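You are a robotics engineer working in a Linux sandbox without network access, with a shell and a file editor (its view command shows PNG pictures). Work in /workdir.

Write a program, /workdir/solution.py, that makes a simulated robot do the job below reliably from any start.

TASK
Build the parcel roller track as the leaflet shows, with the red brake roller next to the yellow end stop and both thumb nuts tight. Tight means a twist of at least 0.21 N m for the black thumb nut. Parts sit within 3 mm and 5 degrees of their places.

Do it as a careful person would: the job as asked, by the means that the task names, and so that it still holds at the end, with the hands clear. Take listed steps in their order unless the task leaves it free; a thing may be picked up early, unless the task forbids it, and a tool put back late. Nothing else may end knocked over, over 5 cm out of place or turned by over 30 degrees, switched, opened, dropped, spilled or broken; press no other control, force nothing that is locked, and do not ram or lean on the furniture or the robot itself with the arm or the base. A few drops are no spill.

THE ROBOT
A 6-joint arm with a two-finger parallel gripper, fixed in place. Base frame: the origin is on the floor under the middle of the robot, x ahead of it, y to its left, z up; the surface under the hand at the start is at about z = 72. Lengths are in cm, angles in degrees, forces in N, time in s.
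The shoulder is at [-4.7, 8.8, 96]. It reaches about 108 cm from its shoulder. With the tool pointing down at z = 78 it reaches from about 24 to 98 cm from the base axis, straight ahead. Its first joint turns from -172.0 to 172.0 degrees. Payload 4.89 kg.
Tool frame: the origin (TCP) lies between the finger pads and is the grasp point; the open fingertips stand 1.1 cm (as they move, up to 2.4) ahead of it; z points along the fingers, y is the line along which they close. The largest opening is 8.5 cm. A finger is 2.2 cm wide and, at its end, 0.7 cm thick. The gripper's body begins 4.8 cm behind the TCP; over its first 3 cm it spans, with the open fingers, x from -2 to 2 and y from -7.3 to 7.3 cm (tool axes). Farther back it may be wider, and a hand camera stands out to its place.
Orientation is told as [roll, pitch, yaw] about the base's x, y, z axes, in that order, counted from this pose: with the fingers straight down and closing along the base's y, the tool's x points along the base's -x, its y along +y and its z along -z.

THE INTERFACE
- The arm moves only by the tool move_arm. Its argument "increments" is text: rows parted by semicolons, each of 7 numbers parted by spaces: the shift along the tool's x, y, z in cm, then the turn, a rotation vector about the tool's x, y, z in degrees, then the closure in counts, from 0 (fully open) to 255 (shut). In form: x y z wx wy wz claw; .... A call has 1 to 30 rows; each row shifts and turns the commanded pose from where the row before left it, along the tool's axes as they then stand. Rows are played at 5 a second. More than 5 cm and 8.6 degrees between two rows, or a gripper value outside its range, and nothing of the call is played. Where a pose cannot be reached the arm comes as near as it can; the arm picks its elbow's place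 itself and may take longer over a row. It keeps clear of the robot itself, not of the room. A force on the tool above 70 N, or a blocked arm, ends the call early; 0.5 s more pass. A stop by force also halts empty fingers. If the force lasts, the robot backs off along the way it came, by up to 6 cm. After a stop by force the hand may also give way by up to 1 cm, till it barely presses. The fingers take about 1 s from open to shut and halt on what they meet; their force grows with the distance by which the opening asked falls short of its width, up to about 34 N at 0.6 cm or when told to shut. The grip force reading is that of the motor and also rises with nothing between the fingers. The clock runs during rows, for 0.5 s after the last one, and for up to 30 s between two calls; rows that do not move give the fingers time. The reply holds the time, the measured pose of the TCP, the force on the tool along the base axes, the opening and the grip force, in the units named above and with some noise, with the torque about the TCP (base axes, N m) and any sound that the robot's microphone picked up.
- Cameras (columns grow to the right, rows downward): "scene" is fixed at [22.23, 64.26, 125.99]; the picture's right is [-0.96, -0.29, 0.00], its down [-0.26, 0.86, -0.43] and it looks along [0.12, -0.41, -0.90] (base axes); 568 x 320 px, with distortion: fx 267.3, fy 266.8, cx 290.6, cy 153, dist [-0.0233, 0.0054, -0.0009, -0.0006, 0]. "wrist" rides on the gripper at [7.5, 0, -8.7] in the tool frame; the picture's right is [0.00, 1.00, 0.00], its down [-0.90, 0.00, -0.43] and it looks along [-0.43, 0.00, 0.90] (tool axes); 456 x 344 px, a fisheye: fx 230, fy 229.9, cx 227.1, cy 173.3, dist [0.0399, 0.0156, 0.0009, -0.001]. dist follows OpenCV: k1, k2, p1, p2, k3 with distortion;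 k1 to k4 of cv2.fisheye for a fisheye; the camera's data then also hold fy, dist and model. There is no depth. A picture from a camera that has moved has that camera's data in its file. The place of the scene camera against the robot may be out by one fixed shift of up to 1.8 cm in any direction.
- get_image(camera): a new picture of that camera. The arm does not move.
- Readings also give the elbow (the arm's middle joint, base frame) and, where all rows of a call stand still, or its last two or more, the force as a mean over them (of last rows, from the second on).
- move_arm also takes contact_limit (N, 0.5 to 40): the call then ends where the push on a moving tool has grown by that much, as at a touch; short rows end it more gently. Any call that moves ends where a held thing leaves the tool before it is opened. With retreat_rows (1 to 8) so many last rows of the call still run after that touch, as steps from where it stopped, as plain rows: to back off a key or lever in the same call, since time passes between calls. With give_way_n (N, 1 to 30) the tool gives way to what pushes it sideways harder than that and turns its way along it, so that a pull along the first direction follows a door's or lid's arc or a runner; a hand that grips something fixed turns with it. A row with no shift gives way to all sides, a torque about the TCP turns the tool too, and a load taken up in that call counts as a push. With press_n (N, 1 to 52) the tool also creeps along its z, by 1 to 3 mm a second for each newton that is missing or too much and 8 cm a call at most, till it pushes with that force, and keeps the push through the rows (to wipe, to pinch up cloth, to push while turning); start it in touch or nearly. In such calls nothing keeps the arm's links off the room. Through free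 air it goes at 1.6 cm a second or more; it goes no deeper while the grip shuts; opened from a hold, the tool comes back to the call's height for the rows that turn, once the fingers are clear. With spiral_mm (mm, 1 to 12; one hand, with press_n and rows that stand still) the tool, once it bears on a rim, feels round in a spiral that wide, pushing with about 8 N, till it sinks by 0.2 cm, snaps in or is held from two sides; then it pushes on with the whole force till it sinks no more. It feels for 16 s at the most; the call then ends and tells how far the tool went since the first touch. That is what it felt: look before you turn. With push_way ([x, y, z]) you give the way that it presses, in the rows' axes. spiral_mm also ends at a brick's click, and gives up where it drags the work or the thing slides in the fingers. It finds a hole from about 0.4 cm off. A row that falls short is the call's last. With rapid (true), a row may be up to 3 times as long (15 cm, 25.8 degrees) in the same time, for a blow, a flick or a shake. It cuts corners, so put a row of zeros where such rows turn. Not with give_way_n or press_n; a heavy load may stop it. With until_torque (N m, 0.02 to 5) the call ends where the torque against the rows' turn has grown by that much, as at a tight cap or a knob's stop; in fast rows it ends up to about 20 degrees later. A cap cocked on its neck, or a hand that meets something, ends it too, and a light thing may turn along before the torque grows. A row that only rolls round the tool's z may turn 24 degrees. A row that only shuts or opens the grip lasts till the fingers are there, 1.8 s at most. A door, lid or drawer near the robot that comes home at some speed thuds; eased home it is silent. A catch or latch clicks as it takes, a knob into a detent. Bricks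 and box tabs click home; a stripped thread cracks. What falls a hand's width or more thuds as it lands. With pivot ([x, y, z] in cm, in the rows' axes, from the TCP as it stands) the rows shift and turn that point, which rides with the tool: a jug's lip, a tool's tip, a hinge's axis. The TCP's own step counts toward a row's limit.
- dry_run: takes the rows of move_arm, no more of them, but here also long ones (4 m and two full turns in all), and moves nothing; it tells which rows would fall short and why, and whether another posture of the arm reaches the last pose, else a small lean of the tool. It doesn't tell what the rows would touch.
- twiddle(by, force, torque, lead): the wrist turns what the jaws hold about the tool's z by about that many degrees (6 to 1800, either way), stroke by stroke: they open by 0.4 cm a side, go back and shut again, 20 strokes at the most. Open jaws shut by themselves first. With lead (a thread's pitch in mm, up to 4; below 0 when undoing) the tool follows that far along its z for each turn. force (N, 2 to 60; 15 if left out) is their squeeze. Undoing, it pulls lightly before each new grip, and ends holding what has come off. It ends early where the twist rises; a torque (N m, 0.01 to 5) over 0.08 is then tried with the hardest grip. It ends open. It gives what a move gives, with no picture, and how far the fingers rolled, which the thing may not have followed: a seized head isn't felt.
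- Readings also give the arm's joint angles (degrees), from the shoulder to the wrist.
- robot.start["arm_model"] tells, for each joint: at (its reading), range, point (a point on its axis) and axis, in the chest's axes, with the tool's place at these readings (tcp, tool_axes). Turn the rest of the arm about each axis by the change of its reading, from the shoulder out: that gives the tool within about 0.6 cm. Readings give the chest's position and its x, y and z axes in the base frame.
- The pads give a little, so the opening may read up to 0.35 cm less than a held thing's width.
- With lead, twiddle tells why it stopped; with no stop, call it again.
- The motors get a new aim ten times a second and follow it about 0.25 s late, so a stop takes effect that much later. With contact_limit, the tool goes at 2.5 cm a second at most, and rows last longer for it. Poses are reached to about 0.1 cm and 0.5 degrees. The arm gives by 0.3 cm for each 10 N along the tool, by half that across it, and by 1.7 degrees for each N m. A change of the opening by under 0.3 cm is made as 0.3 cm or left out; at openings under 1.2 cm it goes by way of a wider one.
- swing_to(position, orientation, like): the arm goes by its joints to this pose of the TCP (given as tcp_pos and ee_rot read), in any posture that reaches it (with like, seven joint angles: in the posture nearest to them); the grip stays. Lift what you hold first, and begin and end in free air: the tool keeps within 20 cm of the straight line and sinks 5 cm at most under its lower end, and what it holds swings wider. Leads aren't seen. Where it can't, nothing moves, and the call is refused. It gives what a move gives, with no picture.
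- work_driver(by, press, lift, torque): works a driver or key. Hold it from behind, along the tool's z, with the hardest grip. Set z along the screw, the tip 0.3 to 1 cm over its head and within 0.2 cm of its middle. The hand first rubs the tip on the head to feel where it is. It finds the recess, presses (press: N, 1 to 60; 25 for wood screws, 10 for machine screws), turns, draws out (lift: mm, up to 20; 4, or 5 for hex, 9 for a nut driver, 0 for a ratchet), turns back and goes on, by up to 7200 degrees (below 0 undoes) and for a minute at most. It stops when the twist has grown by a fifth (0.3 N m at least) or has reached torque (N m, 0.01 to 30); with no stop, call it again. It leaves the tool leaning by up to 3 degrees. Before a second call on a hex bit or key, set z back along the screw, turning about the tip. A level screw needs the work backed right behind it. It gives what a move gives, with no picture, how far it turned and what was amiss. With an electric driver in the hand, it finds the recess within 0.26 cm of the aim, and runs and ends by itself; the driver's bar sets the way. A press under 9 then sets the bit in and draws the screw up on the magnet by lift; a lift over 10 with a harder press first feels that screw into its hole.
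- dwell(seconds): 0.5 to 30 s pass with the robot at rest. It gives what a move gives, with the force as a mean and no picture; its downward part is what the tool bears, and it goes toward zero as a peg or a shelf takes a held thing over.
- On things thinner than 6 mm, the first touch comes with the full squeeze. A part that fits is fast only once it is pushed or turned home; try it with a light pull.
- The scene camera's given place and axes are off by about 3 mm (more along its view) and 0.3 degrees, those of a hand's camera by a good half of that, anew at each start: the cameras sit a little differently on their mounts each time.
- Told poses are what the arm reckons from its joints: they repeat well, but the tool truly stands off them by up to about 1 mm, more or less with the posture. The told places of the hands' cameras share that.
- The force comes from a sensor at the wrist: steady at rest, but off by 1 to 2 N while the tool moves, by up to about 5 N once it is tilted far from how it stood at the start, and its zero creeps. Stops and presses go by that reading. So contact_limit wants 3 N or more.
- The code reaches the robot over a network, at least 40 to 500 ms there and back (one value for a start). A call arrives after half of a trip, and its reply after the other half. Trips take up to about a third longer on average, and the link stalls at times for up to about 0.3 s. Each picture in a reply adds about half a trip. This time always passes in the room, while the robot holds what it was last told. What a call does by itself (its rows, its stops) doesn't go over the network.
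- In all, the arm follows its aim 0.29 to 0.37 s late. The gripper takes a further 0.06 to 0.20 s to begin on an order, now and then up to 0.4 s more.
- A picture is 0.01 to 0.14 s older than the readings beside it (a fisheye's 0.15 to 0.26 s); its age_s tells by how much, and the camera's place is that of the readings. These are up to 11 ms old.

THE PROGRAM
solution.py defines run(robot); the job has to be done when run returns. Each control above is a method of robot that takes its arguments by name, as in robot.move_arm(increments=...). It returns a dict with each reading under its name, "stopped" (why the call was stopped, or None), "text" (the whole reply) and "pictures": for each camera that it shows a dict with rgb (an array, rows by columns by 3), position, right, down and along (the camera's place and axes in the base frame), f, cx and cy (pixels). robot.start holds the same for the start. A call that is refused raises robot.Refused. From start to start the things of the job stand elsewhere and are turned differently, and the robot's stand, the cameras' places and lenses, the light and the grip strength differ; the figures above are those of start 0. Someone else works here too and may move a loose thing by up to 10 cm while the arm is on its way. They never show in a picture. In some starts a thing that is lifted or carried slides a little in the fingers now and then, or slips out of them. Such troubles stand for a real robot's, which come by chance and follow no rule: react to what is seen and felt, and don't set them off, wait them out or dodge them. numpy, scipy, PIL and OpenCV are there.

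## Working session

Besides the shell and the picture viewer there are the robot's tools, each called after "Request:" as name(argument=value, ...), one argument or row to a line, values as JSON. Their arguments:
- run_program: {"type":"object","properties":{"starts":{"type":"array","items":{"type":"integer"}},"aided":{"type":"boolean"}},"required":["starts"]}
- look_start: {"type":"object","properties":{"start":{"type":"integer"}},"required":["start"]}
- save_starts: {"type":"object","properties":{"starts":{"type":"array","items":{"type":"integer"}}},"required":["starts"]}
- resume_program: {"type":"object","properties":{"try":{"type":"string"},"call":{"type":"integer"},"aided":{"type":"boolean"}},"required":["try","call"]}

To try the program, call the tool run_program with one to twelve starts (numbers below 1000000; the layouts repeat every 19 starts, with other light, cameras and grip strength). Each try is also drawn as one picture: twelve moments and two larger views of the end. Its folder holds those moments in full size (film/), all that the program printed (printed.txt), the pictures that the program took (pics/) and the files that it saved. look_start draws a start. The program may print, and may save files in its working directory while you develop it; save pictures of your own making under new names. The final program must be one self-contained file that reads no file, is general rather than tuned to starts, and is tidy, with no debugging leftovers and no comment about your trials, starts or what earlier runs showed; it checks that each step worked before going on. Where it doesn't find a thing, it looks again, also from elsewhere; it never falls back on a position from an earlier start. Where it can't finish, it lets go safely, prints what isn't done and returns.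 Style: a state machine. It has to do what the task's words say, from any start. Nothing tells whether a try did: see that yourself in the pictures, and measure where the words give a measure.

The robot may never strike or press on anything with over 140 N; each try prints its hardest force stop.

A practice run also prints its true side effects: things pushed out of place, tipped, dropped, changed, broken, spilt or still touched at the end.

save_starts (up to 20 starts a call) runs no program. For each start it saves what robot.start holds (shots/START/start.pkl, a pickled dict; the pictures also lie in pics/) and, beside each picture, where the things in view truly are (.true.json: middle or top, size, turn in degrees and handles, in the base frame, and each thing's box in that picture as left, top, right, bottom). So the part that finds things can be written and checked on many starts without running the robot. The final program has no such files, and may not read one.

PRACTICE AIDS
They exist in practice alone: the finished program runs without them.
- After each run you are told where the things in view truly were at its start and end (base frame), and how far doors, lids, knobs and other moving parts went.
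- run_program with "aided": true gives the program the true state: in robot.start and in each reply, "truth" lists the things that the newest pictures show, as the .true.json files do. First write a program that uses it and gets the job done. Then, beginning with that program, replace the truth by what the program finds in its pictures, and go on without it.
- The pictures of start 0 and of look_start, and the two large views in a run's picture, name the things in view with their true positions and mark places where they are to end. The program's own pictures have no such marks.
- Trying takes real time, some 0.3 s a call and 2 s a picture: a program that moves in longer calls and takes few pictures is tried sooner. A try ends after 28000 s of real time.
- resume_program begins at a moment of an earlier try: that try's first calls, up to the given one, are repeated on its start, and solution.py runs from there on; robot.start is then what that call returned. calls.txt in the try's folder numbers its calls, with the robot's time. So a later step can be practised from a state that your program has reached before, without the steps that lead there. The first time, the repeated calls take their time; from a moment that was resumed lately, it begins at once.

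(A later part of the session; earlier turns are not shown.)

```bash
cd /workdir && cat src/f_task.py
```

```text
# ---------------------------------------------------------------- the job

Seat = namedtuple("Seat", "name shape place")
SEATS = ([Seat(STEEL_ROLLER, ROLLER, (x, 0.0, 3.8)) for x in reversed(SLOTS[:4])]
         + [Seat(BRAKE_ROLLER, ROLLER, (SLOTS[4], 0.0, 3.8)), Seat(END_STOP, STOP, (STUD_X, 0.0, 6.4))]
         + [Seat(THUMB_NUT, NUT, (STUD_X, y, 8.6)) for y in (-STUD_Y, STUD_Y)])

# Heights of the TCP over the bench.
TRAVEL_HEIGHT, SURVEY_HEIGHT, OVERVIEW_HEIGHT = 15.0, 20.0, 29.0
# Places to look for parts from, in the frame's axes; a look takes in SURVEY_RADIUS round its place.
LOOKOUTS = list(product((-48, -32, -14, 6, 26, 40), (0, -16, 12)))
SURVEY_RADIUS = 20.0
# Views of the frame from all sides: the TCP's place in the frame's axes, the hand's turn and its lean.
CALIBRATION_VIEWS = (((0, 0, 21), 0, 0), ((0, 0, 14), 0, -22), ((0, 0, 15), -90, 0), ((0, 0, 15), -180, 0), ((-6, 0, 14), -90, 20))
PART_SUPPORT = 0.4
RELEASE_OPENING = 4.1
THREAD_PITCH_MM, TIGHT_TORQUE, NUT_TRAVEL = 1.25, 0.35, 0.7
MAX_TRIES, MAX_STEPS = 10, 300

State = Enum("State", "FIND_FRAME CALIBRATE CHOOSE FIND_PART PICK CARRY INSERT CHECK TIGHTEN PUT_BACK INSPECT DONE GIVE_UP")


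class Slipped(Exception):
    """The part has left the fingers."""


class Blocked(Exception):
    """The arm stopped short on a way that should have been free."""


class Builder:
    """The state machine: each state is the method of its name and returns the next state."""

    def __init__(self, robot):
        self.robot, self.arm = robot, Arm(robot)
        self.mount = self.white = self.frame = None
        self.filled, self.tight, self.doubted, self.tries = set(), set(), set(), Counter()
        self.seat = None
        self.part, self.views = None, []
        self.held, self.misses = None, 0
        self.last_seen, self.neighbours, self.felt, self.ruled_out = {}, [], [], []

    def step(self, state):
        try:
            return getattr(self, state.name.lower())()
        except Slipped:
            self.held = None
            self.last_seen[self.seat.shape] = self.arm.pose.p
            return State.CHOOSE
        except (Blocked, self.robot.Refused):
            self.arm.resync()
            self.arm.move(self.arm.aim.shifted(2 * Z), step=1, contact_limit=20)
            if self.mount is None:
                return State.FIND_FRAME
            return State.PUT_BACK if self.held else State.CHOOSE

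    # ---- what is known

    @property
    def bench_z(self):
        return self.frame.p[2] if self.frame else BENCH_Z

    def seat_pose(self, seat):
        return self.frame @ Pose.upright(seat.place)

    def seated(self, without=None):
        return [(seat.shape, self.seat_pose(seat)) for seat in SEATS if seat in self.filled and seat != without]

    def in_hand(self):
        return [(self.part.shape, self.arm.pose @ self.held)] if self.held else []

    def seat_of(self, thing):
        """The seat for things of its name that this one sits in, if any."""
        offsets = {seat: np.abs(self.frame.to_local(thing.pose.p) - seat.place) for seat in SEATS if seat.name == thing.name}
        return next((seat for seat in offsets if (offsets[seat] < HANDLING[seat.shape].slack).all()), None)

    def unfinished(self):
        return [seat for seat in SEATS if seat not in (self.tight if seat.shape is NUT else self.filled)]

    # ---- moving

    def facing(self, point, yaw):
        """The yaw, or its opposite, that has the camera on the robot's side of the hand."""
        bearing = self.arm.bearing(point)
        return bearing + wrap(yaw - bearing, 180)

    def within_reach(self, *poses):
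        """The poses, moved together towards the middle of the arm's reach until it gets to them all."""
        for _ in range(30):
            if all(map(self.arm.reaches, poses)):
                break
            middle = np.mean([pose.p for pose in poses], axis=0) * [1, 1, 0]
            poses = [pose.shifted(2 * unit(middle) * np.sign(60 - np.linalg.norm(middle))) for pose in poses]
        return poses

    def keep_hold(self, stopped):
        if self.held and ("left the tool" in (stopped or "") or self.arm.opening < HANDLING[self.part.shape].width - 0.6):
            raise Slipped
        return stopped

    def go(self, *targets, **options):
        if self.keep_hold(self.arm.move(*targets, **options)):
            raise Blocked

    def lower(self, target, step, force):
        """Goes to the target or to the first touch; returns whether it touched."""
        return bool(self.keep_hold(self.arm.move(target, step=step, contact_limit=force)))

    def travel(self, target, opening=None):
        """Up, across and gently down to a pose in free air, ready for a picture."""
        start, safe = self.arm.aim, self.bench_z + TRAVEL_HEIGHT
        near = np.linalg.norm((target.p - start.p)[:2]) < 1 and start.angle_to(target) < 6
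        if not near and start.p[2] < max(safe, target.p[2]) - 0.3:
            self.go(start.at_height(safe) if start.p[2] < safe else start, step=3, rest=0)
        if opening:
            self.arm.claw = self.arm.counts(opening)
        if target.p[2] >= safe or (near and target.p[2] >= start.p[2]):
            return self.go(target, step=3.5, rest=3)
        if not near:
            self.go(target.at_height(safe), step=3.5, rest=0)
        self.go(target, step=1, rest=3, contact_limit=12)

    def let_go(self):
        self.held = None
        self.arm.grip(RELEASE_OPENING)
        self.go(self.arm.aim.shifted(6 * Z), step=2, rest=3)

    def tool_for(self, part_pose):
        """Where the tool is when the held part lies level there, lengthwise like that pose."""
        yaw = self.facing(part_pose.p, part_pose.yaw + 90) - 90
        return Pose.upright(part_pose.p, yaw) @ self.held.inverse()

    def bring_over(self, goal):
        """Lifts the held part and takes it, low and along the frame's middle line, to above the goal."""
        shape, part = self.part.shape, self.arm.aim @ self.held
        height = HANDLING[shape].carry
        start, end = self.frame.to_local(part.p), self.frame.to_local(goal.p)
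        if shape is ROLLER and max(start[0], end[0]) > SLOTS[-1] + 0.5 or shape is ROLLER and start[0] > 0:
            height = STUD_TOP + 2 * ROLLER_RADIUS
        z = self.bench_z + max(height, end[2] + 2.5)
        if part.p[2] < z - 0.3:
            self.go(self.arm.aim.shifted(min(2.5, z - part.p[2]) * Z), step=1, rest=0, contact_limit=20)
        way = [Pose.upright(part.p, part.yaw).at_height(z) @ self.held.inverse()]
        if shape is not NUT and abs(start[0] - end[0]) > 3:
            corner = [start[0], end[1], 0] if abs(end[1]) < abs(start[1]) else [end[0], start[1], 0]
            way.append(self.tool_for(Pose(self.frame.to_world(corner), self.frame.R).at_height(z)))
        self.go(*filter(self.arm.reaches, way), self.tool_for(goal.at_height(z)), step=3, rest=3)

    # ---- looking

    def look(self):
        return View(self.robot.get_image(camera="wrist")["pictures"]["wrist"], self.arm.opening, self.mount, self.white)

    def survey(self, centre):
        """Two views of a place on the bench, from side by side."""
        above = Pose.tool(centre, self.facing(centre, self.frame.yaw + 90)).at_height(self.bench_z + SURVEY_HEIGHT)
        views = []
        poses = self.within_reach(*[above @ Pose.upright([-1, side * 6.5, 0]) for side in (-1, 1)])
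        for pose in sorted(poses, key=lambda pose: np.linalg.norm(pose.p - self.arm.aim.p)):
            self.travel(pose, FULL_OPENING)
            views.append(self.look())
        return views

    def fit_frame(self, views, pose):
        """The frame, with what is built on it so far, fitted from a guess."""
        others = [(seat.shape, pose @ Pose.upright(seat.place)) for seat in self.filled] + self.in_hand()
        spread = LEVEL_ANY_HEIGHT if self.mount is None else LEVEL
        pose = fit_shape(views, FRAME, pose, spread, others, reaches=(7, 5, 4, 3, 2, 2)).pose
        return Thing("frame", FRAME, pose, rate(views, FRAME, pose, others))

    def track_frame(self, views):
        """Whether the frame still stands about where it stood; views from over it trim its pose."""
        if sum(len(visible_outline(view, FRAME, self.frame, self.seated())[0]) for view in views) < 60:
            return True
        seen = self.fit_frame(views, self.frame)
        if seen.rating < SURE:
            moves = [Pose.upright(side * by * axis) for by in (0.5, 1, 2, 3, 4, 5, 6, 7, 8, 9, 10) for side in (-1, 1) for axis in (X, Y)]
            rival = max((self.fit_frame(views, self.frame @ move) for move in moves), key=lambda thing: thing.rating)
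            seen = rival if rival.rating > seen.rating + 0.08 else seen
        if seen.rating < DOUBTFUL or np.linalg.norm(seen.pose.p - self.frame.p) > 1.5:
            return False
        if np.abs(self.frame.to_local(np.mean([view.eye for view in views], axis=0))[:2]).max() < RAIL_END + 2:
            self.frame = seen.pose
        return True

    def measure_hold(self, view):
        """Sees how the part lies in the fingers, in which it may have slid."""
        shape, tool = self.part.shape, self.arm.pose
        if shape is NUT:
            moves, spread = product([0], (0, 0.5, -0.4), [0]), (0.05, 0.08 + 0.1 * self.misses, 0.4, 0.5, 0.5, 0.0)
        else:
            moves, spread = product((0, -0.3, 0.3), (0, 0.5, -0.4, 1.0), (0, -5, 5)), (0.05, 0.4, 0.4, 1.5, 0.0, 0.3)
        starts = [tool @ Pose(self.held.p + [x, 0, z], turn(Y, pitch) @ self.held.R) for x, z, pitch in moves]
        fit = best_fit([view], shape, starts, spread)
        if fit.support > PART_SUPPORT:
            self.held = squeezed(tool, fit.pose)

    def seen_in(self, views, seat):
        """The part in a seat, or None if the views don't show it sitting there."""
        pose, others = self.seat_pose(seat), self.seated(without=seat)
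        if seat.shape is NUT:
            moves, spread = np.outer((0, 0.5, 1), NUT_TRAVEL * Z), (0.05, 0.05, 0.3, 0.0, 0.0, 0.0)
        else:
            moves, spread = np.outer((0, -0.25, 0.25), pose.R[:, 1]), (0.1, 0.2, 0.1, 0.5, 0.0, 0.5)
        fit = best_fit(views, seat.shape, map(pose.shifted, moves), spread, others, reaches=(3, 2, 2))
        thing = identify(views, seat.shape, fit.pose, others)
        return thing if thing.rating > DOUBTFUL and self.seat_of(thing) == seat else None

    def frame_guesses(self):
        """Where the frame may be: where it last was, then by its colour from one viewpoint after another."""
        if self.frame:
            yield self.frame
        for bearing in (None, 60, 25, -10):
            if bearing is not None:
                self.travel(Pose.tool(turn(Z, bearing) @ [55, 0, BENCH_Z + OVERVIEW_HEIGHT], bearing))
            views = [View(self.robot.get_image(camera="scene")["pictures"]["scene"]), self.look()]
            for _, pose in guess_frame(views, self.bench_z * Z, 105, 1.0, 2, self.filled):
                yield pose

    def lookouts(self):
        """Where to look for the part: where its like was last seen, then in widening circles from there."""
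        supply = self.frame.to_world([-32 if self.seat.shape is ROLLER else 26, 0, 0])
        x, y, _ = self.frame.to_local(self.last_seen.get(self.seat.shape, supply))
        others = sorted(LOOKOUTS, key=lambda place: np.hypot(place[0] - x, 2 * (place[1] - y)))
        first = (x, np.clip(y, -25, 12))
        return [self.frame.to_world([*place, 0]) for place in [first] + [p for p in others if np.hypot(*np.subtract(p, first)) > 5]]

    def plan_grasp(self, thing):
        """The best grasp that the arm can reach and lift from, or None."""
        obstacles = [(FRAME, self.frame)] + self.seated() + self.felt
        obstacles += [(other.shape, other.pose) for other in self.neighbours if other.rating > LIKELY
                      and not (other.shape is thing.shape and overlap(thing.shape, other.pose, thing.pose))]
        obstacles = [(shape, pose) for shape, pose in obstacles if shape is FRAME or np.linalg.norm(pose.p - thing.pose.p) < 20]
        for grasp in rated_grasps(thing, self.arm.bearing(thing.pose.p), obstacles, self.bench_z):
            if self.arm.reaches(grasp.pose) and self.arm.reaches(grasp.pose.at_height(self.bench_z + TRAVEL_HEIGHT)):
                return grasp
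        return None

    def look_closely(self, thing, views):
        """Looks at a thing from just over its grasp, and makes it the part to fetch if it is really there."""
        grasp = self.plan_grasp(thing)
        if grasp is None:
            return False
        self.travel(grasp.pose.backed(5), grasp.opening)
        view = self.look()
        self.views = views + [view]
        pose = settle(self.views, thing.shape, thing.pose, views[0].eye, 0.6, thing.pose.p[2] + np.arange(-1.2, 1.3, 0.2))
        self.part = identify([view], thing.shape, pose, self.seated() + [(FRAME, self.frame)])
        return self.part.name == thing.name and self.part.rating > DOUBTFUL

    # ---- the states

    def find_frame(self):
        for guess in self.frame_guesses():
            height = SURVEY_HEIGHT if guess is self.frame else OVERVIEW_HEIGHT
            self.travel(*self.within_reach(Pose.tool(guess.p + height * Z, self.facing(guess.p, guess.yaw + 90))))
            views = [self.look()]
            seen = max((self.fit_frame(views, pose) for _, pose in guess_frame(views, guess.p, 12, 0.5, 4, self.filled)),
                       key=lambda thing: thing.rating)
            if seen.rating > DOUBTFUL:
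                self.frame = seen.pose
                return State.CALIBRATE if self.mount is None else State.CARRY if self.held else State.CHOOSE
        return State.GIVE_UP

    def calibrate(self):
        """Works out the frame's exact pose, and with it how the camera sits on the hand."""
        yaw, views = self.facing(self.frame.p, self.frame.yaw + 90), []
        for place, turned, lean in CALIBRATION_VIEWS:
            self.travel(*self.within_reach(Pose.tool(self.frame.to_world(place), yaw + turned, lean)))
            views.append(self.look())
        fit = fit_shape(views, FRAME, self.frame, LEVEL_ANY_HEIGHT, reaches=(8, 6, 5, 4, 3, 2, 2, 1.5), mount=np.zeros(6))
        if rate(views, FRAME, fit.pose) < LIKELY or min(rate([view], FRAME, fit.pose) for view in views) < DOUBTFUL:
            return State.FIND_FRAME
        self.frame, self.mount, self.white = fit.pose, fit.mount, np.median([view.white for view in views], axis=0)
        return State.CHOOSE

    def choose(self):
        if not self.unfinished():
            return State.INSPECT
        self.seat = self.unfinished()[0]
        self.tries[self.seat] += 1
        if self.tries[self.seat] > MAX_TRIES:
            return State.GIVE_UP
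        return State.TIGHTEN if self.seat in self.filled else State.FIND_PART

    def find_part(self):
        shape = self.seat.shape
        for centre in self.lookouts():
            views = self.survey(centre)
            if not self.track_frame(views):
                return State.FIND_FRAME
            self.neighbours = [thing for kind in ((STOP, NUT) if shape is STOP else (shape,))
                               for thing in find_things(views, kind, centre, SURVEY_RADIUS, self.seated())]
            wanted = [thing for thing in self.neighbours if thing.name == self.seat.name
                      and not any(np.linalg.norm(thing.pose.p - place) < 1 for place in self.ruled_out)]
            for thing in sorted(wanted, key=self.priority)[:3]:
                if self.look_closely(thing, views):
                    if not self.seat_of(self.part):
                        return State.PICK
                    self.filled.add(self.seat_of(self.part))
                    self.last_seen.pop(shape, None)
                    return State.CHOOSE
                self.ruled_out.append(thing.pose.p)
                if thing.rating > LIKELY:
                    self.last_seen[shape] = thing.pose.p
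                    return State.CHOOSE
        self.ruled_out = []
        self.tries[self.seat] += MAX_TRIES // 3
        return State.CHOOSE

    def priority(self, thing):
        """Clearly seen things come first; of those, what lies on top of others or nearest to the frame."""
        place = self.frame.to_local(thing.pose.p)
        return max(LIKELY - thing.rating, 0), np.hypot(place[0], place[1]) - 15 * max(place[2] - 3.3, 0)

    def pick(self):
        shape, grasp = self.part.shape, self.plan_grasp(self.part)
        self.last_seen[shape] = self.part.pose.p
        if grasp is None:
            return State.CHOOSE
        self.travel(grasp.pose.backed(4), grasp.opening)
        if self.lower(grasp.pose, step=0.8, force=6):
            self.felt.append((FeltShape, self.arm.pose))
            self.go(self.arm.aim.backed(0.3))
        self.arm.play([np.zeros(6)])
        if self.arm.pose.to_local(self.part.pose.p)[2] < FINGERTIP - 0.2 and self.close_on_part():
            self.felt, self.ruled_out, self.misses = [], [], 0
            rest = [other.pose.p for other in self.neighbours if other.rating > LIKELY
                    and not overlap(other.shape, other.pose, self.part.pose)]
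            self.last_seen = {other.shape: np.mean(rest, axis=0) for other in self.neighbours if rest}
            return State.CARRY
        self.arm.grip(grasp.opening)
        self.go(self.arm.aim.backed(4), step=2)
        return State.CHOOSE

    def close_on_part(self):
        """Shuts the fingers if the part still lies between them; returns whether they hold it."""
        shape, view = self.part.shape, self.look()
        pose = fit_shape(self.views + [view], shape, self.part.pose, ANY_POSE[shape], reaches=(3, 2, 2)).pose
        if fit_shape([view], shape, pose, np.full(6, 0.05), [(FRAME, self.frame)], reaches=(2,)).support < PART_SUPPORT:
            return False
        self.arm.grip(0)
        if abs(self.arm.opening - HANDLING[shape].width) < 0.35:
            self.held = squeezed(self.arm.pose, pose)
        return bool(self.held)

    def carry(self):
        self.bring_over(self.seat_pose(self.seat))
        return State.INSERT

    def insert(self):
        view = self.look()
        self.measure_hold(view)
        if not self.track_frame([view]):
            return State.FIND_FRAME
        home, hover = self.tool_for(self.seat_pose(self.seat)), self.arm.aim.p[2]
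        if self.keep_hold(self.arm.align(home.at_height(hover))):
            raise Blocked
        self.lower(self.arm.aim.at_height(home.p[2] - 0.6), step=0.3, force=5)
        if self.caught() and self.seat.shape is not ROLLER:
            self.keep_hold(self.arm.feel_in())
        if self.caught():
            self.measure_hold(self.look())
        if self.caught():
            self.misses += 1
            self.go(self.arm.aim.at_height(hover), step=1, rest=3)
            return State.CARRY if self.misses < 3 else State.PUT_BACK
        self.let_go()
        return State.CHECK

    def caught(self):
        """Whether the held part has stopped too high over its seat to be let go."""
        gap = (self.arm.pose @ self.held).p[2] - self.seat_pose(self.seat).p[2]
        return gap > HANDLING[self.seat.shape].let_go

    def check(self):
        views = [self.look()]
        if self.track_frame(views) and self.seen_in(views, self.seat):
            self.filled.add(self.seat)
        else:
            self.last_seen[self.seat.shape] = self.seat_pose(self.seat).p
        return State.CHOOSE

    def tighten(self):
        nut = self.see_nut()
        if nut is None:
            return State.CHOOSE
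        grip = self.arm.aim.at_height(nut.pose.p[2] + 1.9).shifted((self.seat_pose(self.seat).p - self.arm.aim.p) * [1, 1, 0])
        self.arm.align(grip.at_height(self.arm.aim.p[2]))
        if self.lower(self.arm.aim.at_height(grip.p[2]), step=0.8, force=6):
            raise Blocked
        for _ in range(5):
            stopped = self.arm.twiddle(by=1800, force=15, torque=TIGHT_TORQUE, lead=THREAD_PITCH_MM)
            if stopped:
                break
        self.let_go()
        nut = self.see_nut()
        if nut and "torque" in (stopped or "") and nut.pose.p[2] - self.seat_pose(self.seat).p[2] < NUT_TRAVEL / 2:
            self.tight.add(self.seat)
        return State.CHOOSE

    def see_nut(self):
        """Looks at the nut from straight over its stud; if it isn't there, it has to be looked for."""
        stud = self.seat_pose(self.seat).p
        self.travel(Pose.tool(stud + 6.5 * Z, self.facing(stud, self.frame.yaw + 90)), 4.6)
        views = [self.look()]
        nut = self.seen_in(views, self.seat) if self.track_frame(views) else None
        if nut is None:
            self.filled.discard(self.seat)
            self.last_seen[NUT] = stud
        return nut

    def put_back(self):
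        """Sets the held part down where it was taken from."""
        self.misses += 1
        if self.misses < 6:
            self.bring_over(self.part.pose)
        self.lower(self.arm.aim.shifted((self.bench_z - (self.arm.aim @ self.held).p[2]) * Z), step=0.4, force=5)
        self.last_seen[self.part.shape] = self.arm.pose.p
        self.let_go()
        return State.CHOOSE

    def inspect(self):
        """Looks the whole track over; a part that it doesn't show in its seat gets a second, closer look."""
        views = self.survey(self.frame.p)
        if not self.track_frame(views):
            return State.FIND_FRAME
        missing = [seat for seat in SEATS if seat not in self.doubted and not self.seen_in(views, seat)]
        for seat in missing[:1]:
            self.doubted.add(seat)
            self.filled.discard(seat)
            self.tight.discard(seat)
            self.last_seen[seat.shape] = self.seat_pose(seat).p
        return State.CHOOSE if missing else State.DONE

    def give_up(self):
        for _ in range(6):
            if self.held:
                self.step(State.PUT_BACK)
        self.arm.move(self.arm.aim.at_height(max(self.arm.aim.p[2], self.bench_z + SURVEY_HEIGHT)), step=2)
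        left = Counter(f"{seat.name} to {'tighten' if seat in self.filled else 'fit'}" for seat in self.unfinished())
        print("Not done:", ", ".join(f"{count} x {task}" for task, count in left.items()) or "the last inspection")


def run(robot):
    builder, state = Builder(robot), State.FIND_FRAME
    for _ in range(MAX_STEPS):
        state = builder.step(state)
        if state is State.DONE:
            print("Done: the track is built and both thumb nuts are tight.")
            return
        if state is State.GIVE_UP:
            break
    builder.give_up()
```

```bash
cd /workdir && cat src/c_fit.py src/d_find.py
```

```text
# ---------------------------------------------------------------- shapes and their fit to a picture's edges

def segment(a, b, spacing):
    """Samples of an edge: rows of point and direction."""
    a, b = np.array(a, float), np.array(b, float)
    count = max(1, int(round(np.linalg.norm(b - a) / spacing)))
    share = (np.arange(count)[:, None] + 0.5) / count
    return np.hstack([a + share * (b - a), np.tile(unit(b - a), (count, 1))])


def circle(centre, axis, radius, count, eye=None):
    """Samples of a circle; with an eye, of the arc of a cylinder's rim that faces it."""
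    angles = np.arange(count)[:, None] * 2 * np.pi / count
    outward = np.cos(angles) * X + np.sin(angles) * np.cross(axis, X)
    samples = np.hstack([centre + radius * outward, np.cross(axis, outward)])
    if eye is None:
        return samples
    return samples[(unit(eye - samples[:, :3]) * outward).sum(1) > 0.15]


def cylinder_sides(a, b, radius, eye, spacing):
    """Samples of the two lines where a cylinder's outline runs for this eye."""
    axis = unit(b - a)
    sight = eye - a - axis * ((eye - a) @ axis)
    sine = min(radius / (np.linalg.norm(sight) + 1e-9), 0.99)
    offsets = [radius * (sine * unit(sight) + side * np.sqrt(1 - sine ** 2) * np.cross(axis, unit(sight)))
               for side in (-1, 1)]
    return np.vstack([segment(a + o, b + o, spacing) for o in offsets])


def behind_boxes(points, eye, boxes, margin):
    """Which points are hidden from the eye by boxes (low and high corner), grown by a margin."""
    sight = eye - points
    sight = np.where(np.abs(sight) < 1e-9, 1e-9, sight)[:, None]
    low = (boxes[:, 0] - margin - points[:, None]) / sight
    high = (boxes[:, 1] + margin - points[:, None]) / sight
    enter, leave = np.minimum(low, high).max(-1), np.maximum(low, high).min(-1)
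    return ((enter < leave) & (leave > 0) & (enter < 1)).any(1)


class FrameShape:
    colour = staticmethod(bluish)

    def __init__(self):
        edges, boxes = [], []
        for side in (-1, 1):
            for y, end in ((side * RAIL_IN, SHELF_START), (side * RAIL_OUT, RAIL_END)):
                marks = [-RAIL_END] + [x + d * SLOT_MOUTH for x in SLOTS for d in (-1, 1)] + [end]
                edges += [segment([a + 0.2, y, RAIL_TOP], [b - 0.2, y, RAIL_TOP], 0.7)
                          for a, b in zip(marks[::2], marks[1::2])]
                edges += [segment([x, y, 1.0], [x, y, RAIL_TOP - 0.2], 0.7) for x in (-RAIL_END, RAIL_END)]
                for x in SLOTS:
                    edges.append(segment([x - 0.2, y, SLOT_FLOOR], [x + 0.2, y, SLOT_FLOOR], 0.4))
                    edges += [segment([x + d, y, SLOT_FLOOR + 0.3], [x + d, y, RAIL_TOP - 0.4], 0.3)
                              for d in (-SLOT_HALF, SLOT_HALF)]
            low, high = sorted((side * RAIL_IN, side * RAIL_OUT))
            marks = [-RAIL_END] + [x + d * SLOT_HALF for x in SLOTS for d in (-1, 1)] + [RAIL_END]
            edges += [segment([x, low, RAIL_TOP], [x, high, RAIL_TOP], 0.5)
                      for x in [-RAIL_END] + [x + d * SLOT_MOUTH for x in SLOTS for d in (-1, 1)]]
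            boxes += [[[a, low, 0], [b, high, RAIL_TOP]] for a, b in zip(marks[::2], marks[1::2])]
            boxes.append([[-RAIL_END, low, 0], [RAIL_END, high, SLOT_FLOOR]])
            boxes.append([[STUD_X - STUD_RADIUS, side * STUD_Y - STUD_RADIUS, RAIL_TOP],
                          [STUD_X + STUD_RADIUS, side * STUD_Y + STUD_RADIUS, STUD_TOP]])
        for x, z in ((-15, PLATE_TOP), (-11, PLATE_TOP), (SHELF_START, RAIL_TOP), (RAIL_END, RAIL_TOP)):
            edges.append(segment([x, -7.9, z], [x, 7.9, z], 0.6))
        boxes += [[[-15, -RAIL_IN, 0], [-11, RAIL_IN, PLATE_TOP]], [[11, -RAIL_IN, 0], [15, RAIL_IN, PLATE_TOP]],
                  [[SHELF_START, -RAIL_OUT, RAIL_TOP - 0.7], [RAIL_END, RAIL_OUT, RAIL_TOP]]]
        self.edges, self.boxes = np.vstack(edges), np.array(boxes, float)

    def outline(self, eye):
        return self.edges[~behind_boxes(self.edges[:, :3], eye, self.boxes, -0.03)]

    @staticmethod
    def zones(points):
        crosswise = (np.abs(points[:, 1]) < RAIL_IN - 0.1) | (np.abs(points[:, 0]) > RAIL_END - 0.1)
        return crosswise, ~crosswise


class RollerShape:
    colour = None
    half, waist, lowest, highest, search_widths = ROLLER_HALF, 7.4, 1.6, 7.8, (2.2, 1.6, 1.0)
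    top = np.array([[x, y, 1.5] for x in (-0.5, 0, 0.5) for y in range(-6, 7)])
    boxes = np.array([[[-1.6, -CAP_END, -1.1], [1.6, CAP_END, 1.1]], [[-1.1, -CAP_END, -1.6], [1.1, CAP_END, 1.6]],
                      [[-0.4, -AXLE_END, -0.4], [0.4, AXLE_END, 0.4]]])

    @staticmethod
    def outline(eye):
        edges = [cylinder_sides(-7.3 * Y, 7.3 * Y, ROLLER_RADIUS, eye, 0.6)]
        for end in (-Y, Y):
            edges.append(circle(ROLLER_HALF * end, Y, ROLLER_RADIUS, 36, eye))
            if np.linalg.norm(eye - CAP_END * end) < 17:
                edges.append(circle(CAP_END * end, Y, CAP_RADIUS, 24, eye))
            axle = np.vstack([cylinder_sides((CAP_END + 0.2) * end, (AXLE_END - 0.15) * end, AXLE_RADIUS, eye, 0.25),
                              circle(AXLE_END * end, Y, AXLE_RADIUS - 0.05, 12, eye)])
            edges.append(axle[~behind_boxes(axle[:, :3], eye, RollerShape.boxes[:2], 0.0)])
        return np.vstack(edges)

    @staticmethod
    def zones(points):
        x, y = points[:, 0], np.abs(points[:, 1])
        body, axles = y < RollerShape.waist, y > CAP_END + 0.1
        return body & (x < 0), body & (x >= 0), ~body & ~axles, axles


class StopShape:
    colour = staticmethod(yellow)
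    half, waist, lowest, highest, search_widths = STOP_HALF[1], 6.0, 1.4, 11.5, (2.0, 1.2)
    top = np.array([[x, y, STOP_HALF[2]] for x in (-1, 1) for y in range(-7, 8)])
    boxes = np.array([[-STOP_HALF, STOP_HALF]])

    @staticmethod
    def outline(eye):
        edges = []
        for along in range(3):
            a, b = (along + 1) % 3, (along + 2) % 3
            for corner in np.array([(i, j) for i in (-1, 1) for j in (-1, 1)]):
                if (corner * eye[[a, b]] > STOP_HALF[[a, b]]).any():
                    ends = np.zeros((2, 3))
                    ends[:, [a, b]] = corner * STOP_HALF[[a, b]]
                    ends[:, along] = np.array([-1, 1]) * (STOP_HALF[along] - 0.15)
                    edges.append(segment(*ends, 0.6 if along == 1 else 0.3))
        face = np.sign(eye[2]) * STOP_HALF[2] * Z
        return np.vstack(edges + [circle(face + y * Y, Z, HOLE_RADIUS, 14) for y in (-STUD_Y, STUD_Y)])

    @staticmethod
    def zones(points):
        x, ends = points[:, 0], np.abs(points[:, 1]) > StopShape.waist
        return ~ends & (x < 0), ~ends & (x >= 0), ends


class NutShape:
    colour = None
    half, lowest, highest, search_widths = NUT_RADIUS, 0.8, 10.5, (1.0, 0.6)
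    top = circle(NUT_HALF * Z, Z, 0.9, 12)[:, :3]
    boxes = np.array([[[-1.42, -0.9, -NUT_HALF], [1.42, 0.9, NUT_HALF]], [[-0.9, -1.42, -NUT_HALF], [0.9, 1.42, NUT_HALF]]])

    @staticmethod
    def outline(eye):
        face = np.sign(eye[2]) * NUT_HALF * Z
        rim = face * (1 - NUT_CHAMFER / NUT_HALF)
        return np.vstack([circle(rim, Z, NUT_RADIUS, 32), circle(face, Z, BORE_RADIUS, 20),
                          circle(-rim, Z, NUT_RADIUS, 32, eye)])

    @staticmethod
    def zones(points):
        bore = np.hypot(points[:, 0], points[:, 1]) < 2 * BORE_RADIUS
        return bore, ~bore


FRAME, ROLLER, STOP, NUT = FrameShape(), RollerShape(), StopShape(), NutShape()

Fit = namedtuple("Fit", "pose support count mount")
Edges = namedtuple("Edges", "points slopes offsets found aligned")


def visible_outline(view, shape, pose, others):
    """The shape's edge samples in the room that neither the gripper nor other things (shape, pose) hide."""
    outline = shape.outline(pose.to_local(view.eye))
    points, directions = pose.to_world(outline[:, :3]), outline[:, 3:] @ pose.R.T
    seen = view.sees(points) if len(points) else np.zeros(0, bool)
    for other, place in others:
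        seen &= ~behind_boxes(place.to_local(points), place.to_local(view.eye), other.boxes, 0.08)
    return points[seen], directions[seen]


def find_edges(view, shape, pose, others, reach):
    """Looks across each edge sample, up to `reach` pixels away, for the picture's edge."""
    points, directions = visible_outline(view, shape, pose, others)
    if not len(points):
        return Edges(points, points, np.zeros(0), np.zeros(0, bool), np.zeros(0, bool))
    pixels = view.project(points)
    along = unit(view.project(points + 0.01 * directions) - pixels)
    across = along[:, ::-1] * [-1, 1]
    slopes = np.stack([((view.project(points + 0.01 * axis) - pixels) * across).sum(1) for axis in (X, Y, Z)], 1) / 0.01
    steps = np.arange(-reach - 1, reach + 1.01, 0.5)
    lines = pixels[:, None] + steps[:, None] * across[:, None]
    profile = sum(view.sample(view.rgb, lines + k * along[:, None], cv2.INTER_CUBIC) for k in (-1, 0, 1)) / 3
    change = np.linalg.norm(profile[:, 2:] - profile[:, :-2], axis=2)
    strength = (change / (2.0 + 0.02 * profile[:, 1:-1].mean(2)))[:, 1:-1]
    peaks = (change[:, 1:-1] > change[:, :-2]) & (change[:, 1:-1] >= change[:, 2:]) & (strength > 1)
    if shape.colour is not None:
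        tint = shape.colour(view.sample(view.colour, lines))
        peaks &= cv2.dilate(tint, np.ones((1, 9), np.uint8))[:, 2:-2] > 0.3
    rating = peaks * np.sqrt(strength) * np.exp(-(steps[2:-2] / reach) ** 2)
    best, rows = rating.argmax(1) + 1, np.arange(len(points))
    before, peak, after = (change[rows, best + k] for k in (-1, 0, 1))
    offsets = steps[best + 1] + 0.25 * (before - after) / np.minimum(before - 2 * peak + after, -1e-6)
    field = view.sample(view.edge_parts, pixels + offsets[:, None] * across) @ [1, 1j]
    aligned = np.abs(np.angle(field * np.conj(across @ [1, 1j]) ** 2, deg=True)) < 50
    return Edges(points, slopes, offsets, rating.max(1) > 0, aligned)


LEVEL = (3.0, 3.0, 0.0, 0.0, 0.0, 10.0)
LEVEL_ANY_HEIGHT = (3.0, 3.0, 1.0, 0.0, 0.0, 10.0)
MOUNT_SPREAD = np.array([0.2, 0.2, 0.2, 0.004, 0.004, 0.004])


def fit_shape(views, shape, pose, spread, others=(), reaches=(5, 4, 3, 2, 2), mount=None):
    """Moves a shape till its outline lies on the pictures' edges.

    `spread` tells how far it may shift along and turn about its own axes (0: not at all).
    Given a `mount`, the camera's seat on the gripper is worked out as well.
    Of the `count` outline samples in sight, the share `support` ends on an edge.
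    """
    spread = np.r_[spread[:3], np.radians(spread[3:]), MOUNT_SPREAD * (mount is not None)]
    moved = np.zeros(12)
    for reach in reaches:
        rows, offsets = [], []
        for view in views:
            edges = find_edges(view, shape, pose, others, reach)
            points, slopes = edges.points[edges.found], edges.slopes[edges.found]
            rows.append(np.hstack([slopes @ pose.R, np.cross(points - pose.p, slopes) @ pose.R,
                                   -slopes @ view.axes.T, -np.cross(points - view.eye, slopes) @ view.axes.T]))
            offsets.append(edges.offsets[edges.found])
        rows, offsets = np.vstack(rows) * spread, np.concatenate(offsets)
        step = np.zeros(12)
        for width in np.geomspace(reach, 0.2 * reach, 6):
            weights = 1 / (1 + ((offsets - rows @ step) / width) ** 2) ** 2
            step = np.linalg.solve(rows.T @ (rows * weights[:, None]) + np.eye(12), rows.T @ (weights * offsets) - moved)
        moved += step
        step = step * spread
        pose = pose @ Pose(step[:3], Rotation.from_rotvec(step[3:6]).as_matrix())
        if mount is not None:
            mount = mount + step[6:]
            for view in views:
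                view.remount(mount)
    final = [find_edges(view, shape, pose, others, 2) for view in views]
    hits = np.concatenate([edges.found & (np.abs(edges.offsets) < 0.8) for edges in final])
    return Fit(pose, float(hits.sum() / max(len(hits), 1)), len(hits), mount)




def best_fit(views, shape, poses, spread, others=(), reaches=(5, 4, 3, 2, 2)):
    return max((fit_shape(views, shape, pose, spread, others, reaches) for pose in poses),
               key=lambda fit: fit.support * fit.count / (fit.count + 10))
# ---------------------------------------------------------------- finding the things

Thing = namedtuple("Thing", "name shape pose rating")
ANY_POSE = {ROLLER: (1.0, 1.0, 1.0, 6.0, 0.0, 6.0), STOP: (1.0, 1.0, 1.0, 5.0, 8.0, 6.0), NUT: (1.0, 1.0, 1.0, 3.0, 3.0, 0.0)}


def frame_pattern(shapes_on):
    rails = both_sides(patch((-15.5, 15.5), (8.45, 8.45)))
    around = both_sides(np.vstack([patch((-14, 14), (12.5, 13.5), 1), patch((19, 20), (-8, 8), 1)]))
    pattern = [(blue, RAIL_TOP - 0.3, rails, 0.25), (blue, 2.5, rails, 0.15),
               (blue, 1.0, patch((-7, 6), (-3, 3), 1), -0.5), (blue, RAIL_TOP, around, -0.5)]
    if STOP in shapes_on:
        pattern.append((yellow, RAIL_TOP + 2 * STOP_HALF[2], patch((12.9, 14.9), (-7, 7)), 0.35))
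    else:
        pattern.append((blue, RAIL_TOP, patch((12.3, 15.5), (-8, 8)), 0.35))
    if ROLLER not in shapes_on:
        pattern.append((blue, PLATE_TOP, patch((-14.5, -11.5), (-7, 7)), 0.25))
    return pattern


def guess_frame(views, centre, radius, step, count, filled=()):
    """Likely poses of the frame, with these seats filled, by its colour, as (score, pose)."""
    yaws = np.arange(0, 360, 8 * step)
    scores, grid = match(views, frame_pattern([seat.shape for seat in filled]), centre, radius, step, yaws)
    return best_places(scores, grid, yaws, count, 4 * step, 30)


def roller_guesses(view, centre, radius):
    body = patch((-1, 1), (-7, 7), 0.25)
    pattern = [(edge_field, 0, both_sides(patch((1.65, 1.65), (-7, 7), 0.25)), 0.25), (edge_field, 0, body, 0.2),
               (edge_field, 0, both_sides(patch((-1.25, 1.25), (7.4, 7.9), 0.25)), -0.4),
               (edge_field, 0, both_sides(patch((-0.5, 0.5), (8.4, 9.2), 0.25)), 0.15),
               (tinted, 0, body, -0.3), (red, 0, body, 0.4)]
    yaws = np.arange(0, 180, 5)
    scores, grid = match([view], pattern, centre + 3.5 * Z, radius, 0.25, yaws)
    return [pose for _, pose in best_places(scores, grid, yaws, 12, 2.0, 20, 180)]


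def stop_guesses(view, centre, radius):
    around = both_sides(np.vstack([patch((2.8, 3.3), (-8, 8)), patch((-2, 2), (9.5, 10))]))
    pattern = [(yellow, 0, patch((-1.25, 1.25), (-7.5, 7.5), 0.25), 1.0), (yellow, 0, around, -1.0)]
    yaws = np.arange(0, 180, 4)
    scores, grid = match([view], pattern, centre + 3.5 * Z, radius, 0.25, yaws)
    return [pose for score, pose in best_places(scores, grid, yaws, 3, 6.0) if score > 0.3]


def nut_guesses(view, centre, radius):
    normals = np.exp(1j * np.linspace(0, np.pi, 10, endpoint=False))
    pattern = [(edge_field, NUT_HALF, both_sides(np.outer([0.3, 0.45, 1.35, 1.55], [n.real, n.imag])), 0.1 * n * n)
               for n in normals]
    pattern.append((tinted, NUT_HALF, NUT.top[:, :2], -0.3))
    return [pose for height in (1.5, 7.0)
            for _, pose in best_places(*match([view], pattern, centre + height * Z, radius, 0.15, [0.0]), [0.0], 5, 2.0)]


def outlines(views, shape, pose):
    """For each view: edge samples and their directions in the room, and their places along the shape."""
    local = [shape.outline(pose.to_local(view.eye)) for view in views]
    return [(view, pose.to_world(rows[:, :3]), rows[:, 3:] @ pose.R.T, rows[:, 1]) for view, rows in zip(views, local)]


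def shift_grid(point, eye, width, heights):
    """Shifts that take a point to all these heights along the line of sight, and up to `width` aside."""
    ticks = np.arange(-width, width + 0.1, 0.2)
    shifts = np.stack(np.meshgrid(ticks, ticks, heights - point[2]), -1).reshape(-1, 3)
    shifts[:, :2] += shifts[:, 2:] * (point - eye)[:2] / (point - eye)[2]
    return shifts


def place_whole(views, shape, pose, eye, width, heights):
    """Shifts a small thing to where its outline matches best."""
    shifts = shift_grid(pose.p, eye, width, heights)
    scores = sum(view.edges_at(points, directions, shifts[:, None]).mean(1)
                 for view, points, directions, _ in outlines(views, shape, pose))
    return pose.shifted(shifts[scores.argmax()])


def place_ends(views, shape, pose, eye, width, heights):
    """Looks for the two ends of a long thing, and takes the pair that matches best at its length."""
    seen = outlines(views, shape, pose)
    ends, moves, scores = pose.to_world([-shape.half * Y, shape.half * Y]), [], []
    for side, end in zip((-1, 1), ends):
        shifts = shift_grid(end, eye, width, heights)
        score = sum(view.edges_at(points[side * y > shape.waist], directions[side * y > shape.waist], shifts[:, None]).mean(1)
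                    for view, points, directions, y in seen) / len(views)
        best = np.argsort(-score)[:200]
        moves.append(shifts[best])
        scores.append(score[best])
    lengths = np.linalg.norm(ends[1] + moves[1] - (ends[0] + moves[0])[:, None], axis=-1)
    total = scores[0][:, None] + scores[1] - np.maximum(np.abs(lengths - 2 * shape.half) - 0.15, 0)
    i, j = np.unravel_index(np.argsort(-total, axis=None)[:600], total.shape)
    total = total[i, j]
    for view, points, directions, y in seen:
        middle = np.abs(y) < shape.waist
        share = 0.5 + y[middle, None] / (2 * shape.half)
        shifts = moves[0][i, None] * (1 - share) + moves[1][j, None] * share
        total += view.edges_at(points[middle], directions[middle], shifts).mean(1) / len(views)
    a, b = ends[0] + moves[0][i[total.argmax()]], ends[1] + moves[1][j[total.argmax()]]
    across = unit(np.cross(b - a, Z))
    return Pose((a + b) / 2, np.stack([across, unit(b - a), np.cross(across, unit(b - a))], 1))


def rate(views, shape, pose, others=()):
    """0 to 1: the share of the outline that lies on edges, in each of the shape's zones alike."""
    edges = [find_edges(view, shape, pose, others, 2) for view in views]
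    hits = np.concatenate([e.found & e.aligned & (np.abs(e.offsets) < 0.9) for e in edges])
    zones = shape.zones(pose.to_local(np.vstack([e.points for e in edges])))
    return float(np.prod([(hits[zone].sum() + 1.0) / (zone.sum() + 3) for zone in zones]) ** (1 / len(zones)))


def tint_of(views, shape, pose, feature):
    """The mean of a colour feature over the thing's top."""
    maps = [view.colours_at(pose.to_world(shape.top)) for view in views]
    return sum(feature(colours)[seen].sum() for colours, seen in maps) / max(sum(seen.sum() for _, seen in maps), 1)


def identify(views, shape, pose, others=()):
    """Names the thing by its colour, and rates it."""
    rating = rate(views, shape, pose, others)
    if shape is STOP:
        return Thing(END_STOP, shape, pose, rating * min(1.0, 1.5 * tint_of(views, shape, pose, yellow)))
    if shape is ROLLER and tint_of(views, shape, pose, red) > 0.4:
        return Thing(BRAKE_ROLLER, shape, pose, rating)
    rating *= min(1.0, 1.05 - tint_of(views, shape, pose, tinted))
    return Thing(STEEL_ROLLER if shape is ROLLER else THUMB_NUT, shape, pose, rating)


def overlap(shape, a, b):
    """Whether two things of one shape would lie in each other at these poses."""
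    offset = np.abs(a.to_local(b.p))
    return np.hypot(offset[0], offset[2]) < 1.85 * shape.boxes[0, 1, 0] and offset[1] < 1.7 * shape.half


def settle(views, shape, pose, eye, width, heights):
    """Finds a thing's pose from a guess that lies on the right line of sight from `eye`."""
    pose = (place_whole if shape is NUT else place_ends)(views, shape, pose, eye, width, heights)
    return fit_shape(views, shape, pose, ANY_POSE[shape], reaches=(3, 2, 2)).pose


def find_things(views, shape, centre, radius, known=()):
    """The things of a shape round a point of the bench, apart from the known ones (shape, pose)."""
    guesses = {ROLLER: roller_guesses, STOP: stop_guesses, NUT: nut_guesses}[shape]
    heights = centre[2] + np.arange(shape.lowest, shape.highest, 0.35)
    things = []
    for view in views:
        for pose in guesses(view, centre, radius):
            if any(t.rating > SURE and np.linalg.norm(view.project(t.pose.p) - view.project(pose.p)) < 10 for t in things):
                continue
            for width in shape.search_widths:
                pose = settle(views, shape, pose, view.eye, width, heights)
                things.append(identify(views, shape, pose))
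                if not 0.6 * DOUBTFUL < things[-1].rating < SURE:
                    break
    kept, taken = [], [pose for other, pose in known if other is shape]
    for thing in sorted(things, key=lambda t: -t.rating):
        if thing.rating > DOUBTFUL and not any(overlap(shape, pose, thing.pose) for pose in taken):
            kept.append(thing)
            taken.append(thing.pose)
    return kept
```

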